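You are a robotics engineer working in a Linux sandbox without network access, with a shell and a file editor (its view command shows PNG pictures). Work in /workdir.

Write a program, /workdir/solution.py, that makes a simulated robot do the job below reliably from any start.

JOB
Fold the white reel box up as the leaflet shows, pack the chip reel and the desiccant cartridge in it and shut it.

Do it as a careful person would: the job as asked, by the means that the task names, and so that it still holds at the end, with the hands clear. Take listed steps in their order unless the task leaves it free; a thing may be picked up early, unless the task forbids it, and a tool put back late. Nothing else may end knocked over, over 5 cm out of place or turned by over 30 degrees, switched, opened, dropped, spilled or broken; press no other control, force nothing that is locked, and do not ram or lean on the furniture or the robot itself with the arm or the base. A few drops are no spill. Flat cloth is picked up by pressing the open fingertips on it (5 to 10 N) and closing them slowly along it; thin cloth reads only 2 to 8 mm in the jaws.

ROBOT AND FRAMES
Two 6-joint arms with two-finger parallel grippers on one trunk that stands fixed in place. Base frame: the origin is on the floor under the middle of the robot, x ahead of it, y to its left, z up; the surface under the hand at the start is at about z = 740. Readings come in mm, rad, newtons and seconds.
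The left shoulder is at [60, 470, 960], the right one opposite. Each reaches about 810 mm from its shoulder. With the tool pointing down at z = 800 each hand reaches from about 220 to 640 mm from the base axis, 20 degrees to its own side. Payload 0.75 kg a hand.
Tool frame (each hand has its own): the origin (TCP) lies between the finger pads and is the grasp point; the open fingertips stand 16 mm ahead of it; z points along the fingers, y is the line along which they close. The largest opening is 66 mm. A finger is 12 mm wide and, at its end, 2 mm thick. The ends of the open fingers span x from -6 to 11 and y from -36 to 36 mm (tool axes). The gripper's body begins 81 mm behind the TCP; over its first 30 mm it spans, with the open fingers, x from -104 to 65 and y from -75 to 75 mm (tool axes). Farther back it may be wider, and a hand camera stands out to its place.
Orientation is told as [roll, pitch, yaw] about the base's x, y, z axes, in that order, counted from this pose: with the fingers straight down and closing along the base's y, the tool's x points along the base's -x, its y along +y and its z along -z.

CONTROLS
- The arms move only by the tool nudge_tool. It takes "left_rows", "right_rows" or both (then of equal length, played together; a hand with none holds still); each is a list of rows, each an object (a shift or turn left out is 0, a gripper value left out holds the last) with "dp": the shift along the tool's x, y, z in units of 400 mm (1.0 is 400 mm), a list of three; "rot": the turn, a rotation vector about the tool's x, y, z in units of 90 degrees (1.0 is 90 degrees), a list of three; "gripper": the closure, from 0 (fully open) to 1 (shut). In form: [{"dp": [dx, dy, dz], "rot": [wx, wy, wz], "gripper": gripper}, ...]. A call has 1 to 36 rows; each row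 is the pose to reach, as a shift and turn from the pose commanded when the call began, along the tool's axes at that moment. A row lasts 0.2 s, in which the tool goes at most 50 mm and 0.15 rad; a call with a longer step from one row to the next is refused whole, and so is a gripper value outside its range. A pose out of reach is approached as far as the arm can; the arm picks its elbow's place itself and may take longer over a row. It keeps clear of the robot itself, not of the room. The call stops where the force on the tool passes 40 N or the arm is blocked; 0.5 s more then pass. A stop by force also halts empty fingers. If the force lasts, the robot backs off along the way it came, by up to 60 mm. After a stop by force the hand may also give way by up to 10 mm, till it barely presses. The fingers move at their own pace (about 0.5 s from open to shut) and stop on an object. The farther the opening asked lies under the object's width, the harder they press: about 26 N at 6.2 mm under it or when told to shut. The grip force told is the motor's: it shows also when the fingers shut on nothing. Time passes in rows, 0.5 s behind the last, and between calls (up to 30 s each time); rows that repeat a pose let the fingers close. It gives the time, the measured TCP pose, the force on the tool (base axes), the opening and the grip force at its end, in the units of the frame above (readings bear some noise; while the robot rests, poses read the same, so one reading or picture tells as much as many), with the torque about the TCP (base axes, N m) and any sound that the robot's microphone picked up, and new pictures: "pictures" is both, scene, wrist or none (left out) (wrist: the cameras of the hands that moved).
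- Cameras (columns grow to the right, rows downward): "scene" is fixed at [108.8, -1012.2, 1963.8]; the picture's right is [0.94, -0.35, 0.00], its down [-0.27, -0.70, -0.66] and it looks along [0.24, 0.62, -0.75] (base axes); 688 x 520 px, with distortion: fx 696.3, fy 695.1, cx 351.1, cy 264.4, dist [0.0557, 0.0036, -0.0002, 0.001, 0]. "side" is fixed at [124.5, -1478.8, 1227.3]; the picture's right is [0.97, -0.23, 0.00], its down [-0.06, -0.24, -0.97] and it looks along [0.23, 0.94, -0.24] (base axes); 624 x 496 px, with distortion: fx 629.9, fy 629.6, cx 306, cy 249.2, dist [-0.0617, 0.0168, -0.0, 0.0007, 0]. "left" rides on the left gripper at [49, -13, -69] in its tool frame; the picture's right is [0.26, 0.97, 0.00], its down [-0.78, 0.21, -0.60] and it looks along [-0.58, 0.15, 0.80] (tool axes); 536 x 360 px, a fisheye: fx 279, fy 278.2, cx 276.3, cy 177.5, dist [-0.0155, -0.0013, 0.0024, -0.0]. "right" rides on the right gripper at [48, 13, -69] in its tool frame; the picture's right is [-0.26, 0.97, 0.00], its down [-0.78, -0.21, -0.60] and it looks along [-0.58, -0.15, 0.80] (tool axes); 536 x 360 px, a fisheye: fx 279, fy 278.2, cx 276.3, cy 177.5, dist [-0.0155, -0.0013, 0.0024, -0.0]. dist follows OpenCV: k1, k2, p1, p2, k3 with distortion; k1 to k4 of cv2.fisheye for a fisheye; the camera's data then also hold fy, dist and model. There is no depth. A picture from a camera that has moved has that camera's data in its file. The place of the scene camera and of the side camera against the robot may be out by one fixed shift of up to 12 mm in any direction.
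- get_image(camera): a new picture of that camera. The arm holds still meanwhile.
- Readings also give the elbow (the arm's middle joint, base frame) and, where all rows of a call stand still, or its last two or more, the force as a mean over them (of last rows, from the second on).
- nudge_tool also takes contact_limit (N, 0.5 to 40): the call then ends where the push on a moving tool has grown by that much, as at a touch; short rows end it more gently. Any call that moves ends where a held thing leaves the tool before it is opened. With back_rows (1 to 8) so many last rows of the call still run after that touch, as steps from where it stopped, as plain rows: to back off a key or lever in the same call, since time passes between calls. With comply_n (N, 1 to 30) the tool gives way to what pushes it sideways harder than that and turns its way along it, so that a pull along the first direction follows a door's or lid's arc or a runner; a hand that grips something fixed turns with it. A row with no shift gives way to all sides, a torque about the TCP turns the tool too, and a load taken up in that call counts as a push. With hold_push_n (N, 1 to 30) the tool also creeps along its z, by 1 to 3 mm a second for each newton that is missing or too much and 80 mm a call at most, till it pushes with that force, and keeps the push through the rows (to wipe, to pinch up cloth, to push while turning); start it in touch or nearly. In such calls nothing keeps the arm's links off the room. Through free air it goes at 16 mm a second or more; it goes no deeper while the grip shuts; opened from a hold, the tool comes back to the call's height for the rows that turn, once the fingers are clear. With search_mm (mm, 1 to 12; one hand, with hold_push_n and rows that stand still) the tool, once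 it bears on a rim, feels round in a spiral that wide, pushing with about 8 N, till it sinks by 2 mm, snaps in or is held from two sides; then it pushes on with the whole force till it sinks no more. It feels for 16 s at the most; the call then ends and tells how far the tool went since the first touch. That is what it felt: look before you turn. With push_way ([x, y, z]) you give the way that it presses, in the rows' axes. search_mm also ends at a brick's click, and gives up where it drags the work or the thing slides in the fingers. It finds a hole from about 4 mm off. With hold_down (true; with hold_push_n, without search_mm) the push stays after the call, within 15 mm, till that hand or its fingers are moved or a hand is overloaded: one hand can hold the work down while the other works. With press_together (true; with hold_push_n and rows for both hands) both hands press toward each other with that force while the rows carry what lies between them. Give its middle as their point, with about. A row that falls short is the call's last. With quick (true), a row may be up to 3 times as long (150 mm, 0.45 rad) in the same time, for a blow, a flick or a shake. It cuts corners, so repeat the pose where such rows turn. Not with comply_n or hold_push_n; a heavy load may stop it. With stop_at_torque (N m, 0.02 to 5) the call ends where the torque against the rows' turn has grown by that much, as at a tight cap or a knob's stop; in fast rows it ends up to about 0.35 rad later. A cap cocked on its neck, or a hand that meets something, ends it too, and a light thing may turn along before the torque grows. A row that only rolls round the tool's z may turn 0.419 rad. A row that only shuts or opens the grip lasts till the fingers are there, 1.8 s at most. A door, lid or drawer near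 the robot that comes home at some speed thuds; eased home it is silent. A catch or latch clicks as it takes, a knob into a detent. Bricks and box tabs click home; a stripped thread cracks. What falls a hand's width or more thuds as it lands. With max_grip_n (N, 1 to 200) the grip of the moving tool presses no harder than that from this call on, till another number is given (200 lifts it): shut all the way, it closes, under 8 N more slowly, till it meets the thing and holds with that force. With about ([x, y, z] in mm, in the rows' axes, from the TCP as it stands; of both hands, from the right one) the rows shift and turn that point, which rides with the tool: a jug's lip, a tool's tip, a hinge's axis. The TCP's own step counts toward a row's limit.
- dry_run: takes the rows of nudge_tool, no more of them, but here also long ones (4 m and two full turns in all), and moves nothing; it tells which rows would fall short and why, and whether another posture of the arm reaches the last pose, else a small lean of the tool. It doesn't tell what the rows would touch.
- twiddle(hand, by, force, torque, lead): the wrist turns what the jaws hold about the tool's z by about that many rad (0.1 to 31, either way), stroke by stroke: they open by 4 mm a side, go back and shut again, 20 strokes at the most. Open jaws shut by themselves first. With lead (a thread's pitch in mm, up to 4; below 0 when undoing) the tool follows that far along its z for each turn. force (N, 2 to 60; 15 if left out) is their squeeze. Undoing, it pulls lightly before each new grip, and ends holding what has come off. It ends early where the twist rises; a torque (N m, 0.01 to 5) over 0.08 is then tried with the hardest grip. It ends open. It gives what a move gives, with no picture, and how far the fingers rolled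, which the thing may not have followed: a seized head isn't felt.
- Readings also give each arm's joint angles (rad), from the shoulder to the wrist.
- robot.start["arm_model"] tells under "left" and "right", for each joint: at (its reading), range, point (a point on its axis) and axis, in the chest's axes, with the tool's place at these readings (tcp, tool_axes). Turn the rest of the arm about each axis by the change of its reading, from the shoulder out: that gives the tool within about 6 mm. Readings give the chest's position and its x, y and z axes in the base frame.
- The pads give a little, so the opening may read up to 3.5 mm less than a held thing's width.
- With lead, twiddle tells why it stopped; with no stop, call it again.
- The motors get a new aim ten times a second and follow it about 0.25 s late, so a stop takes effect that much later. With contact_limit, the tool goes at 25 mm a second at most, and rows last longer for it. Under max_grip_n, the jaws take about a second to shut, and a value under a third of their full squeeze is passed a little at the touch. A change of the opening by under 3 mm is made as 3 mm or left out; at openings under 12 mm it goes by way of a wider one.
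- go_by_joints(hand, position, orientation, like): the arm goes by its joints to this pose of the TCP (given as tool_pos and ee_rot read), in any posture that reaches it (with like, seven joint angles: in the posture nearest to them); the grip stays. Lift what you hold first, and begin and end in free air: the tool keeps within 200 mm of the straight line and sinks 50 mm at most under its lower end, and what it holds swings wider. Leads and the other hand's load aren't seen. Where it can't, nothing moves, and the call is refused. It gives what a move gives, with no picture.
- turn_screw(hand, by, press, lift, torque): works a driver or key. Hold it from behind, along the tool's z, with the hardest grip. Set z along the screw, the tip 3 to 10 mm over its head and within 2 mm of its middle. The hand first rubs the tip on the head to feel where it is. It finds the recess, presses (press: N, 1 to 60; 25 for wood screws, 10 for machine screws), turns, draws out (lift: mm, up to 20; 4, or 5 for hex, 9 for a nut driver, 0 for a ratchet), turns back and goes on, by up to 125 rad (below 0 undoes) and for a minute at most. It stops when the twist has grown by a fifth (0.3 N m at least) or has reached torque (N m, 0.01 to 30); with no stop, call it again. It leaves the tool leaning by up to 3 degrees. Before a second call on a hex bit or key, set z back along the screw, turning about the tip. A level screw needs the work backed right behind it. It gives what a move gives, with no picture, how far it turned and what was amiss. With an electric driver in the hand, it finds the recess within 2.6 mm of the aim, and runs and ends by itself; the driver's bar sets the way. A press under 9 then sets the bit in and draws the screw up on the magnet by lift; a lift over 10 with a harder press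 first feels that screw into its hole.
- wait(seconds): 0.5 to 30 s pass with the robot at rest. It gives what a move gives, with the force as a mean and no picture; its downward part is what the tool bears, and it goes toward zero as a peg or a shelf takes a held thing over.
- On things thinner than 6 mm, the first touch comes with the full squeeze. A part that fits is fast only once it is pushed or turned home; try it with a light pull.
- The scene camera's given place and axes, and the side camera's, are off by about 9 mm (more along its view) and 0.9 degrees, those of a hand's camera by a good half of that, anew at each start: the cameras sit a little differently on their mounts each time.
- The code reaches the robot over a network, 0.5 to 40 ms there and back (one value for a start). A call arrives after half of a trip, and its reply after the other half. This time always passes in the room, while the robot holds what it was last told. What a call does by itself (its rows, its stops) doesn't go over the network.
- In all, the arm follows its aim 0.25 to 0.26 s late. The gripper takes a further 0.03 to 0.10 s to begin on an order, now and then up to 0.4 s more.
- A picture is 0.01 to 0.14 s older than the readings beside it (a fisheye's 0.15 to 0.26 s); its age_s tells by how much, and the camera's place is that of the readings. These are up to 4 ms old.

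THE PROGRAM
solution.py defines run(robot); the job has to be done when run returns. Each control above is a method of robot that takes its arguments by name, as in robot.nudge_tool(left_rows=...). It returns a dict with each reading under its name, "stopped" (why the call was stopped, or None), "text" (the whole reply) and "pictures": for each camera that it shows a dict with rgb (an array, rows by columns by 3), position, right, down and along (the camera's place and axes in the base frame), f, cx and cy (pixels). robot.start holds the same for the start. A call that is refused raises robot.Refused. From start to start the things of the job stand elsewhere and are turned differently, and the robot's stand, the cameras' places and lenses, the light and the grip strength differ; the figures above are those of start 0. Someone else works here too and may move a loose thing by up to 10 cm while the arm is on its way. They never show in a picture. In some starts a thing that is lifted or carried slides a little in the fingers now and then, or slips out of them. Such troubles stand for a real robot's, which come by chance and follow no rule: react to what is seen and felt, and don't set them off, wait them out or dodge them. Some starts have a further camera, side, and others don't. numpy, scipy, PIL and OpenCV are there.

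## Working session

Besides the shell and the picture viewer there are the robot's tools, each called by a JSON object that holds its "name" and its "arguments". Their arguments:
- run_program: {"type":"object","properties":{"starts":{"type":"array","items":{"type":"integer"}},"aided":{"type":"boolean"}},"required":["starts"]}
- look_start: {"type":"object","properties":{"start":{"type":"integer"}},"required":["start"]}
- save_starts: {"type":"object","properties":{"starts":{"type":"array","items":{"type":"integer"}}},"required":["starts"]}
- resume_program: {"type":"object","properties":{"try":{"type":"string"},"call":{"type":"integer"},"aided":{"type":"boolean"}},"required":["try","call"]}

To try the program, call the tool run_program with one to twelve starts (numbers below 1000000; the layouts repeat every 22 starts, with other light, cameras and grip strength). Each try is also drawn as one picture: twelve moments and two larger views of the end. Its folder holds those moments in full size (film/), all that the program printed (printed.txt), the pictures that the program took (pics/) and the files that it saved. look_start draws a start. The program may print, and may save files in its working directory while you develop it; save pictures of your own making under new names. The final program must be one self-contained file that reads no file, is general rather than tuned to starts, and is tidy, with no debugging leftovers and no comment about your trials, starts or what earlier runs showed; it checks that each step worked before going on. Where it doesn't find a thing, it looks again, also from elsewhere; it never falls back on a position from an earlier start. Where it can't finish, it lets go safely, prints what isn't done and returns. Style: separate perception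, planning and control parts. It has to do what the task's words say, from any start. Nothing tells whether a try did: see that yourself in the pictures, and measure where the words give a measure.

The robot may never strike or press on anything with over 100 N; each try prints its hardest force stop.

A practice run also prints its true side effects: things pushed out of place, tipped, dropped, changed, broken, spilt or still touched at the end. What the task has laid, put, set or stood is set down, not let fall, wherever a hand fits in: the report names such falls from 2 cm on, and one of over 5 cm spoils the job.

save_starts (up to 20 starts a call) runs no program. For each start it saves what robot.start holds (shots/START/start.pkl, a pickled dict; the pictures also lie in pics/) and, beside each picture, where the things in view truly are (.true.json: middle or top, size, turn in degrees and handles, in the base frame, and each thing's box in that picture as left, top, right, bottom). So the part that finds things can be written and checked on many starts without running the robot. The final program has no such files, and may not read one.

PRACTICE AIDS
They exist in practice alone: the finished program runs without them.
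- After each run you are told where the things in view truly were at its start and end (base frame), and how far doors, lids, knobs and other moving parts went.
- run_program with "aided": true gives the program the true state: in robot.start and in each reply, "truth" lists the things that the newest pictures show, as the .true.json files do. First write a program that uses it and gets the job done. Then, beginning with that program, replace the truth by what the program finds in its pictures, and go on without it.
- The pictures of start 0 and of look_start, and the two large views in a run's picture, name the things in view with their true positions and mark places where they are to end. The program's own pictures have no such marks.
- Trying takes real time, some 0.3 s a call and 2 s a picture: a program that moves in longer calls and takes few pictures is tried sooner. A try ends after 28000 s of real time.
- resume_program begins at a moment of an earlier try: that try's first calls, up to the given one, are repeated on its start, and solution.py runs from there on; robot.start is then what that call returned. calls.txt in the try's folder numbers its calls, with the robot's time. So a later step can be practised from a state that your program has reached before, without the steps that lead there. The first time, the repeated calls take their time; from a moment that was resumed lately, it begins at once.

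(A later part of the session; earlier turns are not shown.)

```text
truly, parts that move: white reel box left back ear turns from 90 (shut) to 0 (open) degrees: 0 at the start, -61.2 to 143.3 on the way, 89.5 at the end; white reel box left lid wing turns from 90 (shut) to 0 (open) degrees: 0 at the start, 0 to 146.3 on the way, 88 at the end; white reel box back wall turns from 90 (shut) to 0 (open) degrees: -0 at the start, -3.6 to 90.5 on the way, 87.6 at the end; white reel box lid turns from 90 (shut) to 0 (open) degrees: 0 at the start, -5.1 to 94.2 on the way, 94.1 at the end; white reel box left side turns from 90 (shut) to 0 (open) degrees: 0 at the start, 0 to 155.4 on the way, 90 at the end; white reel box left front ear turns from 90 (shut) to 0 (open) degrees: 0 at the start, -61.3 to 149.3 on the way, 89.6 at the end; white reel box lid flap turns from 90 (shut) to 0 (open) degrees: 0 at the start, 0 to 126.6 on the way, 85.6 at the end; white reel box right lid wing turns from 90 (shut) to 0 (open) degrees: 0 at the start, 0 to 148.3 on the way, 88.1 at the end
rolling the front wall in: a pose was out of reach
step 8

start 38: the program ran to its end; ended at 334 s after 173 calls; force stops 0; side effects: none; picture: runs/122_start38/film.png
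truly, at the start (base frame, mm): white reel box middle [474.0, -109.0, 741.0], turned 36.0 degrees; chip reel middle [688.0, -412.0, 835.0], turned -32.0 degrees; white reel box inside top [473.0, -108.0, 743.0], turned 36.0 degrees; desiccant cartridge middle [380.0, 383.0, 748.0], turned -174.0 degrees; white reel box lid middle [317.0, 109.0, 741.0], turned to 0.0 degrees (shut 90.0, open 0.0); white reel box back wall middle [394.0, 2.0, 741.0], turned to -0.0 degrees (shut 90.0, open 0.0); white reel box right lid wing middle [414.0, 184.0, 741.0], turned to 0.0 degrees (shut 90.0, open 0.0); white reel box left lid wing middle [216.0, 41.0, 741.0], turned to 0.0 degrees (shut 90.0, open 0.0); white reel box right back ear middle [502.0, 79.0, 741.0], turned to 0.0 degrees (shut 90.0, open 0.0); white reel box lid flap middle [242.0, 213.0, 741.0], turned to 0.0 degrees (shut 90.0, open 0.0); white reel box left back ear middle [287.0, -75.0, 741.0], turned to 0.0 degrees (shut 90.0, open 0.0); white reel box right side middle [582.0, -32.0, 741.0], turned to 0.0 degrees (shut 90.0, open 0.0); white reel box left side middle [367.0, -186.0, 741.0], turned to 0.0 degrees (shut 90.0, open 0.0)
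truly, at the end (base frame, mm): white reel box middle [468.0, -107.0, 742.0], turned 9.0 degrees; chip reel middle [688.0, -412.0, 835.0], turned -32.0 degrees; white reel box inside top [468.0, -106.0, 743.0], turned 9.0 degrees; desiccant cartridge middle [386.0, 559.0, 748.0], turned 180.0 degrees; white reel box lid flap middle [409.0, 285.0, 742.0], turned to 0.1 degrees (shut 90.0, open 0.0); white reel box left front ear middle [358.0, -263.0, 742.0], turned to 0.0 degrees (shut 90.0, open 0.0); white reel box inner wall middle [497.0, -300.0, 742.0], turned to 0.0 degrees (shut 90.0, open 0.0); white reel box wall top middle [493.0, -272.0, 742.0], turned to 0.1 degrees (shut 90.0, open 0.0); white reel box front wall middle [488.0, -243.0, 742.0], turned to 0.0 degrees (shut 90.0, open 0.0); white reel box lid middle [428.0, 159.0, 741.0], turned to 0.0 degrees (shut 90.0, open 0.0); white reel box left lid wing middle [306.0, 144.0, 742.0], turned to 0.0 degrees (shut 90.0, open 0.0); white reel box right lid wing middle [548.0, 181.0, 742.0], turned to 0.1 degrees (shut 90.0, open 0.0); white reel box left side middle [337.0, -127.0, 742.0], turned to 0.0 degrees (shut 90.0, open 0.0); white reel box right front ear middle [619.0, -224.0, 742.0], turned to 0.0 degrees (shut 90.0, open 0.0); reel holder middle [687.0, -411.0, 761.0], turned -122.0 degrees
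truly, parts that move: white reel box lid turns from 90 (shut) to 0 (open) degrees: 0 at the start, 0 to 0.7 on the way, 0 at the end; white reel box back wall turns from 90 (shut) to 0 (open) degrees: -0 at the start, -0.3 to 1.2 on the way, -0 at the end; white reel box right lid wing turns from 90 (shut) to 0 (open) degrees: 0 at the start, 0 to 0.1 on the way, 0.1 at the end; white reel box left lid wing turns from 90 (shut) to 0 (open) degrees: 0 at the start, 0 to 0 on the way, 0 at the end; white reel box right back ear turns from 90 (shut) to 0 (open) degrees: 0 at the start, 0 to 1.2 on the way, -0 at the end; white reel box lid flap turns from 90 (shut) to 0 (open) degrees: 0 at the start, 0 to 0.1 on the way, 0.1 at the end; white reel box left back ear turns from 90 (shut) to 0 (open) degrees: 0 at the start, 0 to 0.1 on the way, 0.1 at the end; white reel box right side turns from 90 (shut) to 0 (open) degrees: 0 at the start, 0 to 0 on the way, 0 at the end
folding side+: the box cannot be moved to where it is needed
folding side+: the box cannot be moved to where it is needed
folding side+: the box cannot be moved to where it is needed
folding side+: the box cannot be moved to where it is needed
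folding side+: the box cannot be moved to where it is needed
folding side+: the box cannot be moved to where it is needed
folding side+: the box cannot be moved to where it is needed
step 1
achieve:2550 < stand_up:2563 < fold_sides:2574 < trial:2796 <run_path>.Failure: folding side+ did not work

start 39: the program ran to its end; ended at 1621 s after 648 calls; force stops 0; side effects: none; picture: runs/122_start39/film.png
truly, at the start (base frame, mm): white reel box middle [413.0, 61.0, 741.0], turned -21.0 degrees; chip reel middle [626.0, -257.0, 835.0], turned 32.0 degrees; white reel box inside top [414.0, 63.0, 743.0], turned -21.0 degrees; desiccant cartridge middle [373.0, 518.0, 748.0], turned 145.0 degrees; white reel box left back ear middle [339.0, 236.0, 741.0], turned to 0.0 degrees (shut 90.0, open 0.0); white reel box left lid wing middle [396.0, 360.0, 741.0], turned to 0.0 degrees (shut 90.0, open 0.0); white reel box back wall middle [462.0, 189.0, 741.0], turned to -0.0 degrees (shut 90.0, open 0.0); white reel box lid middle [509.0, 312.0, 741.0], turned to 0.0 degrees (shut 90.0, open 0.0); white reel box left side middle [290.0, 108.0, 741.0], turned to 0.0 degrees (shut 90.0, open 0.0); white reel box lid flap middle [555.0, 432.0, 741.0], turned to 0.0 degrees (shut 90.0, open 0.0); white reel box right back ear middle [585.0, 142.0, 741.0], turned to 0.0 degrees (shut 90.0, open 0.0); white reel box right lid wing middle [625.0, 272.0, 741.0], turned to 0.0 degrees (shut 90.0, open 0.0); white reel box right side middle [537.0, 14.0, 741.0], turned to 0.0 degrees (shut 90.0, open 0.0); white reel box left front ear middle [241.0, -20.0, 741.0], turned to -0.0 degrees (shut 90.0, open 0.0); white reel box front wall middle [364.0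, -67.0, 741.0], turned to -0.0 degrees (shut 90.0, open 0.0); white reel box wall top middle [354.0, -94.0, 741.0], turned to -0.0 degrees (shut 90.0, open 0.0)
truly, at the end (base frame, mm): white reel box middle [413.0, -11.0, 741.0], turned 1.0 degrees; chip reel middle [408.0, 4.0, 752.0], turned -60.0 degrees; white reel box inside top [413.0, -9.0, 743.0], turned 1.0 degrees; desiccant cartridge middle [415.0, -8.0, 770.0], turned -89.0 degrees; white reel box wall top middle [416.0, -119.0, 793.0], turned to 85.8 degrees (shut 90.0, open 0.0); white reel box front wall middle [416.0, -122.0, 767.0], turned to 89.5 degrees (shut 90.0, open 0.0); white reel box left front ear middle [339.0, -121.0, 767.0], turned to 89.6 degrees (shut 90.0, open 0.0); white reel box inner wall middle [416.0, -115.0, 768.0], turned to 93.4 degrees (shut 90.0, open 0.0); white reel box lid flap middle [416.0, -111.0, 765.0], turned to 85.7 degrees (shut 90.0, open 0.0); white reel box back wall middle [411.0, 102.0, 767.0], turned to 87.6 degrees (shut 90.0, open 0.0); white reel box right front ear middle [493.0, -117.0, 767.0], turned to 89.6 degrees (shut 90.0, open 0.0); reel holder middle [624.0, -258.0, 761.0], turned -58.0 degrees; white reel box left back ear middle [333.0, 96.0, 767.0], turned to 89.5 degrees (shut 90.0, open 0.0); white reel box right back ear middle [489.0, 100.0, 767.0], turned to 89.5 degrees (shut 90.0, open 0.0)
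truly, parts that move: white reel box left back ear turns from 90 (shut) to 0 (open) degrees: 0 at the start, -62.6 to 145.8 on the way, 89.5 at the end; white reel box left lid wing turns from 90 (shut) to 0 (open) degrees: 0 at the start, 0 to 146.1 on the way, 88 at the end; white reel box back wall turns from 90 (shut) to 0 (open) degrees: -0 at the start, -3.6 to 90.5 on the way, 87.6 at the end; white reel box lid turns from 90 (shut) to 0 (open) degrees: 0 at the start, -5.9 to 94.2 on the way, 94.1 at the end; white reel box left side turns from 90 (shut) to 0 (open) degrees: 0 at the start, 0 to 155.9 on the way, 90.3 at the end; white reel box lid flap turns from 90 (shut) to 0 (open) degrees: 0 at the start, 0 to 128.2 on the way, 85.7 at the end; white reel box right back ear turns from 90 (shut) to 0 (open) degrees: 0 at the start, -65 to 145.9 on the way, 89.5 at the end; white reel box right lid wing turns from 90 (shut) to 0 (open) degrees: 0 at the start, 0 to 154 on the way, 91.4 at the end
step 8

start 41: the program ran to its end; ended at 338 s after 160 calls; force stops 0; side effects: none; picture: runs/122_start41/film.png
truly, at the start (base frame, mm): white reel box middle [406.0, -68.0, 741.0], turned 6.0 degrees; chip reel middle [649.0, -297.0, 835.0], turned -12.0 degrees; white reel box inside top [406.0, -67.0, 743.0], turned 6.0 degrees; desiccant cartridge middle [415.0, 452.0, 748.0], turned -67.0 degrees; white reel box left back ear middle [260.0, 54.0, 741.0], turned to 0.0 degrees (shut 90.0, open 0.0); white reel box left lid wing middle [255.0, 190.0, 741.0], turned to 0.0 degrees (shut 90.0, open 0.0); white reel box back wall middle [392.0, 68.0, 741.0], turned to -0.0 degrees (shut 90.0, open 0.0); white reel box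 lid middle [377.0, 199.0, 741.0], turned to 0.0 degrees (shut 90.0, open 0.0); white reel box left side middle [275.0, -82.0, 741.0], turned to 0.0 degrees (shut 90.0, open 0.0); white reel box right back ear middle [523.0, 82.0, 741.0], turned to 0.0 degrees (shut 90.0, open 0.0); white reel box lid flap middle [364.0, 326.0, 741.0], turned to 0.0 degrees (shut 90.0, open 0.0); white reel box right lid wing middle [499.0, 216.0, 741.0], turned to 0.0 degrees (shut 90.0, open 0.0); white reel box right side middle [538.0, -54.0, 741.0], turned to 0.0 degrees (shut 90.0, open 0.0); white reel box left front ear middle [290.0, -219.0, 741.0], turned to 0.0 degrees (shut 90.0, open 0.0)
truly, at the end (base frame, mm): white reel box middle [410.0, -66.0, 742.0], turned 1.0 degrees; chip reel middle [649.0, -297.0, 835.0], turned -12.0 degrees; white reel box inside top [410.0, -64.0, 743.0], turned 1.0 degrees; desiccant cartridge middle [424.0, 560.0, 748.0], turned 0.0 degrees; white reel box lid flap middle [403.0, 331.0, 742.0], turned to 0.0 degrees (shut 90.0, open 0.0); white reel box inner wall middle [413.0, -260.0, 742.0], turned to 0.0 degrees (shut 90.0, open 0.0); white reel box wall top middle [413.0, -232.0, 742.0], turned to 0.0 degrees (shut 90.0, open 0.0); white reel box lid middle [405.0, 204.0, 741.0], turned to 0.0 degrees (shut 90.0, open 0.0); white reel box front wall middle [412.0, -203.0, 742.0], turned to 0.0 degrees (shut 90.0, open 0.0); white reel box left lid wing middle [282.0, 205.0, 742.0], turned to 0.0 degrees (shut 90.0, open 0.0); white reel box left front ear middle [280.0, -205.0, 741.0], turned to 0.0 degrees (shut 90.0, open 0.0); white reel box right lid wing middle [527.0, 209.0, 742.0], turned to 0.0 degrees (shut 90.0, open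 0.0); white reel box right front ear middle [544.0, -201.0, 742.0], turned to 0.0 degrees (shut 90.0, open 0.0); reel holder middle [648.0, -297.0, 761.0], turned -102.0 degrees; white reel box back wall middle [407.0, 72.0, 742.0], turned to -0.0 degrees (shut 90.0, open 0.0)
truly, parts that move: white reel box left back ear turns from 90 (shut) to 0 (open) degrees: 0 at the start, 0 to 0 on the way, 0 at the end; white reel box left lid wing turns from 90 (shut) to 0 (open) degrees: 0 at the start, 0 to 0 on the way, 0 at the end; white reel box back wall turns from 90 (shut) to 0 (open) degrees: -0 at the start, -0 to -0 on the way, -0 at the end; white reel box lid turns from 90 (shut) to 0 (open) degrees: 0 at the start, 0 to 0 on the way, 0 at the end; white reel box left side turns from 90 (shut) to 0 (open) degrees: 0 at the start, 0 to 0 on the way, -0 at the end; white reel box right back ear turns from 90 (shut) to 0 (open) degrees: 0 at the start, 0 to 0 on the way, 0 at the end; white reel box lid flap turns from 90 (shut) to 0 (open) degrees: 0 at the start, 0 to 0 on the way, 0 at the end; white reel box right lid wing turns from 90 (shut) to 0 (open) degrees: 0 at the start, 0 to 0 on the way, 0 at the end
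folding side+: no clear way for the right hand
folding side+: no clear way for the right hand
folding side+: no clear way for the right hand
folding side+: no clear way for the right hand
folding side+: no clear way for the right hand
folding side+: no clear way for the right hand
folding side+: no clear way for the right hand
step 1
achieve:2550 < stand_up:2563 < fold_sides:2574 < trial:2796 <run_path>.Failure: folding side+ did not work

start 42: the program ran to its end; ended at 2125 s after 863 calls; force stops 4, the hardest at 50 N; side effects: none; picture: runs/122_start42/film.png
truly, at the start (base frame, mm): white reel box middle [391.0, -140.0, 741.0], turned 5.0 degrees; chip reel middle [471.0, -445.0, 835.0], turned 2.0 degrees; white reel box inside top [391.0, -138.0, 743.0], turned 5.0 degrees; desiccant cartridge middle [455.0, 370.0, 748.0], turned -123.0 degrees; white reel box back wall middle [378.0, -3.0, 741.0], turned to -0.0 degrees (shut 90.0, open 0.0); white reel box lid middle [366.0, 128.0, 741.0], turned to 0.0 degrees (shut 90.0, open 0.0); white reel box left back ear middle [247.0, -16.0, 741.0], turned to 0.0 degrees (shut 90.0, open 0.0); white reel box left lid wing middle [244.0, 120.0, 741.0], turned to 0.0 degrees (shut 90.0, open 0.0); white reel box right back ear middle [510.0, 9.0, 741.0], turned to 0.0 degrees (shut 90.0, open 0.0); white reel box right lid wing middle [487.0, 143.0, 741.0], turned to 0.0 degrees (shut 90.0, open 0.0); white reel box front wall middle [404.0, -276.0, 741.0], turned to -0.0 degrees (shut 90.0, open 0.0); white reel box left front ear middle [273.0, -289.0, 741.0], turned to 0.0 degrees (shut 90.0, open 0.0); white reel box wall top middle [407.0, -305.0, 741.0], turned to -0.0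 degrees (shut 90.0, open 0.0); white reel box left side middle [260.0, -152.0, 741.0], turned to 0.0 degrees (shut 90.0, open 0.0); white reel box lid flap middle [354.0, 255.0, 741.0], turned to 0.0 degrees (shut 90.0, open 0.0); white reel box inner wall middle [410.0, -333.0, 741.0], turned to 0.0 degrees (shut 90.0, open 0.0)
truly, at the end (base frame, mm): white reel box middle [409.0, -12.0, 741.0], turned 2.0 degrees; chip reel middle [412.0, 2.0, 752.0], turned -44.0 degrees; white reel box inside top [409.0, -10.0, 743.0], turned 2.0 degrees; desiccant cartridge middle [407.0, -10.0, 770.0], turned -89.0 degrees; reel holder middle [470.0, -445.0, 761.0], turned -88.0 degrees; white reel box wall top middle [412.0, -121.0, 793.0], turned to 86.8 degrees (shut 90.0, open 0.0); white reel box front wall middle [412.0, -124.0, 767.0], turned to 89.5 degrees (shut 90.0, open 0.0); white reel box left front ear middle [335.0, -123.0, 767.0], turned to 89.6 degrees (shut 90.0, open 0.0); white reel box inner wall middle [411.0, -117.0, 768.0], turned to 92.4 degrees (shut 90.0, open 0.0); white reel box lid flap middle [411.0, -112.0, 765.0], turned to 85.7 degrees (shut 90.0, open 0.0); white reel box back wall middle [406.0, 100.0, 767.0], turned to 87.7 degrees (shut 90.0, open 0.0); white reel box right front ear middle [488.0, -118.0, 767.0], turned to 89.6 degrees (shut 90.0, open 0.0); white reel box left back ear middle [328.0, 94.0, 767.0], turned to 89.5 degrees (shut 90.0, open 0.0); white reel box right back ear middle [483.0, 98.0, 767.0], turned to 89.5 degrees (shut 90.0, open 0.0)
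truly, parts that move: white reel box back wall turns from 90 (shut) to 0 (open) degrees: -0 at the start, -3.6 to 90.5 on the way, 87.7 at the end; white reel box lid turns from 90 (shut) to 0 (open) degrees: 0 at the start, -4.6 to 94.1 on the way, 94.1 at the end; white reel box left back ear turns from 90 (shut) to 0 (open) degrees: 0 at the start, -74.6 to 147.5 on the way, 89.5 at the end; white reel box left lid wing turns from 90 (shut) to 0 (open) degrees: 0 at the start, 0 to 158.7 on the way, 94.5 at the end; white reel box right back ear turns from 90 (shut) to 0 (open) degrees: 0 at the start, -68.5 to 148.2 on the way, 89.5 at the end; white reel box right lid wing turns from 90 (shut) to 0 (open) degrees: 0 at the start, 0 to 154.1 on the way, 91.7 at the end; white reel box front wall turns from 90 (shut) to 0 (open) degrees: -0 at the start, -0 to 90.9 on the way, 89.5 at the end; white reel box left front ear turns from 90 (shut) to 0 (open) degrees: 0 at the start, -74.7 to 149.5 on the way, 89.6 at the end
folding side+: stopped in row 8 (right hand): the force on the tool passed its limit at 50 N (the readings are from after the stop); the commanded pose is now the measured one
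folding side+: stopped in row 8 (right hand): the force on the tool passed its limit at 40 N (the readings are from after the stop); the commanded pose is now the measured one
folding side+: stopped in row 8 (right hand): the force on the tool passed its limit at 49 N (the readings are from after the stop); the commanded pose is now the measured one
folding side+: stopped in row 1 (right hand): the force on the tool passed its limit at 40 N (the readings are from after the stop); the commanded pose is now the measured one
step 8
```

```bash
cd /workdir; python3 dev/lg.py '122_start38'; python3 dev/lg.py '122_start41' | head -12; python3 dev/lg.py '122_start26'; python3 dev/lg.py '122_start36' 600 999; python3 dev/tuckan.py '122*'
```

```text
===== 122_start38
#57 transfer cartridge fit(1,-1,0 q0.81) => 
#88 drag to 461 -85 11 => 
#107 drag to 453 -81 3 => 
#126 drag to 458 -91 4
#88 roll side+ !!the box cannot be moved to where it is needed => 0/0?
#149 roll side+ !!the box cannot be moved to where it is needed => 0/0?
#153 roll side+ !!the box cannot be moved to where it is needed => 0/0?
#157 roll side+ !!the box cannot be moved to where it is needed => 0/0?
#161 roll side+ !!the box cannot be moved to where it is needed => 0/0?
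#165 roll side+ !!the box cannot be moved to where it is needed => 0/0?
#169 roll side+ !!the box cannot be moved to where it is needed => 0/0?
END #173 cpu31 si
===== 122_start41
#57 transfer cartridge fit(-2,-0,0 q0.82) => l26:X
#88 drag to 428 -35 -12
#111 drag to 428 -35 -12 !!no clear way for the right hand
#88 roll side+ !!no clear way for the right hand => 0/-0?
#118 drag to 428 -35 -12 !!no clear way for the right hand
#118 roll side+ !!no clear way for the right hand => 0/-0?
#125 drag to 428 -35 -12 !!no clear way for the right hand
#125 roll side+ !!no clear way for the right hand => 0/-0?
#132 drag to 428 -35 -12 !!no clear way for the right hand
#132 roll side+ !!no clear way for the right hand => 0/-0?
#139 drag to 428 -35 -12 !!no clear way for the right hand
===== 122_start26
#56 transfer cartridge fit(-0,0,-1 q0.73)
#87 drag to 410 90 9 <STOP r8 force> !!40N
#87 roll side+ !!40N => 0/0
#102 drag to 410 90 9 <STOP r8 force> !!41N
#102 roll side+ !!41N => 0/-0? => l30:X r31:X
#117 drag to 410 115 9 => l40:X r41:X
#162 drag to 410 115 9 => 
#207 drag to 410 115 9
#117 roll side+ {0.37 r a-85f-1s0} => -0/0
#247 roll side+ {0.48 r a-85f-1s-12} => 4/4
#267 roll side+ {0.39 r a-85f-1s-12} => 9/9
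#287 fold side+ 151 18 {0.47 l a40f-1s-12l14} => 95/95
#311 tilt side- {0.67 l a70f1s0} => 9/9 => {0.99 l a60f-1s-20}
#329 carry to 410 -10 9
#329 fold side- 151 18 {0.26 r a-85f-1s0l14} => 94/91?
#363 ear bE+ 147 {1.00 l h270l10f-1} => 87/86
#389 ear bE- 147 {0.59 l h225l20f-1} => 89/88
#412 ear fE+ 147 {0.98 r h0l20f1} => 89/88
#435 ear fE- 147 {0.74 r h0l0f1} => 82/82
#458 ear fE- 151 {0.71 r h0l0f1} => 83/85
#478 ear fE- 153 {0.71 r h0l0f1} => 85/86 => {0.97 l a0f-1s0}
#498 carry to 392 15 -12
#498 tilt front {0.49 l a60f1s15} => 13/9 -1/0 -1/0 => {0.91 l a0f1s0}
#527 carry to 392 -35 -5
#527 curl {0.63 r f1s-12} => 46/47 30/29 4/1
#561 fold side+ 97 {0.76 r a-85f1s0l14}
#574 tuck {0.52 r f1s12} <c> <c> <STOP r2 force> !!43N => 89/89 85/80 94/99
#598 tilt wing+ {0.51 r a-20f1s-15} => 10/9 => {1.00 r a0f1s0}
#616 carry to 405 -130 -4
#616 fold wing+ 149 12 {0.47 l a280f-1s-24l8} => 91/90
#648 tilt wing- {0.64 r a-20f-1s0} => 10/11 => {1.00 r a0f1s-20}
#666 carry to 387 -180 -11
#666 fold wing- 149 12 {0.49 l a280f-1s-12l14} => 87/88
#698 tilt flap {0.66 r a0f1s0} => 8/8 E(-3,1,-0)
#716 fold flap 124 0 {0.85 l a0f1s0l14} => 63/62 => bE+=86/86 => bE-=89/88
#742 raise_lid {0.35 l a-40f1s0} => back=36/35? lid=9/8 => {1.00 r a0f1s-20}
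#765 carry to 400 -35 -0
#776 transfer reel fit(-2,1,-0 q0.40)
#765 lay_in reel => => in box [-1 1] [-1. 2. 12.] fit(-1,2,-0 q0.49)
#791 transfer cartridge fit(-0,1,0 q0.76)
#791 lay_in cartridge => => in box [-1 -1] [-1. -1. 30.] fit(-2,-1,-60 q0.73) fit(-2,-1,75 q0.73) fit(-2,-1,30 q0.73) fit(-2,-1,-15 q0.73)
#804 close_lid {0.71 r l21} !!the lid does not go down => 14/16
#822 close_lid {0.71 r l21} <STOP l3 force> !!40N => 16/16
#840 close_lid {0.71 r l21} !!the lid does not go down => 18/18
#858 close_lid {0.76 r l21} <STOP l2 force> !!40N => 21/17
#876 close_lid {0.62 r l21} !!the lid does not go down => 18/18
END #894 cpu117 s
===== 122_start36
#626 fold flap 124 0 {0.68 l a0f1s0l14} => 65/62 => bE+=88/87 => bE-=87/85
#652 raise_lid {0.35 l a-40f1s0} => back=37/35? lid=8/8
#675 transfer reel fit(-3,-1,-1 q0.35)
#675 lay_in reel => => in box [6 0] [ 7. 1. 12.] fit(7,-1,-0 q0.51) => {1.00 r a0f1s-20}
#690 carry to 400 -10 -0
#701 transfer cartridge fit(-2,1,2 q0.74)
#690 lay_in cartridge => => in box [ 0 -0] [ 2. 1. 30.] fit(-9,10,-0 q0.35) fit(1,-0,45 q0.61) fit(1,-0,1 q0.62) fit(1,-0,-44 q0.62)
#714 close_lid {0.61 r l21} <STOP l5 force> !!40N => 7/26 E(-10,12,2) OFF back 35/75 OFF lid 7/26
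END #726 cpu81 si
122_start26 tuck r f1s12: 8.3 8.3cc [('89.5', '80.1', '99.0')]
122_start28 tuck r f1s12: 8.2 8.2cc [('89.5', '80.2', '98.9')]
122_start30 tuck r f1s12: 8.2 8.2 8.2 8.4 | tuck r f1s12: 46.3cc 8.2 | seat_tabs r f1l0: [('89.4', '88.7', '90.5')]
122_start31 tuck r f1s12: 8.1 8.4 8.1 8.4 8.4 8.4cc [('89.5', '80.1', '99.0')]
122_start32 tuck r f1s12: 8.4 8.4cc | seat_tabs r f1l0: [('89.4', '89.9', '89.3')]
122_start33 tuck r f1s12: 8.3 8.3 | tuck r f1s12: 8.3cc | seat_tabs r f1l0: [('89.4', '90.0', '89.2')]
122_start36 tuck r f1s12: 8.6 8.6cc | seat_tabs r f1l0: [('89.4', '90.4', '88.8')]
122_start37 tuck r f1s12: 8.6 8.2cc | seat_tabs r f1l0: [('89.4', '89.3', '89.9')]
122_start39 tuck r f1s12: 8.4 8.4 8.4cc | seat_tabs r f1l0: [('89.4', '89.2', '90.0')]
122_start42 tuck r f1s12: 8.4 8.4cc | seat_tabs r f1l0: [('89.4', '89.3', '89.9')]
```

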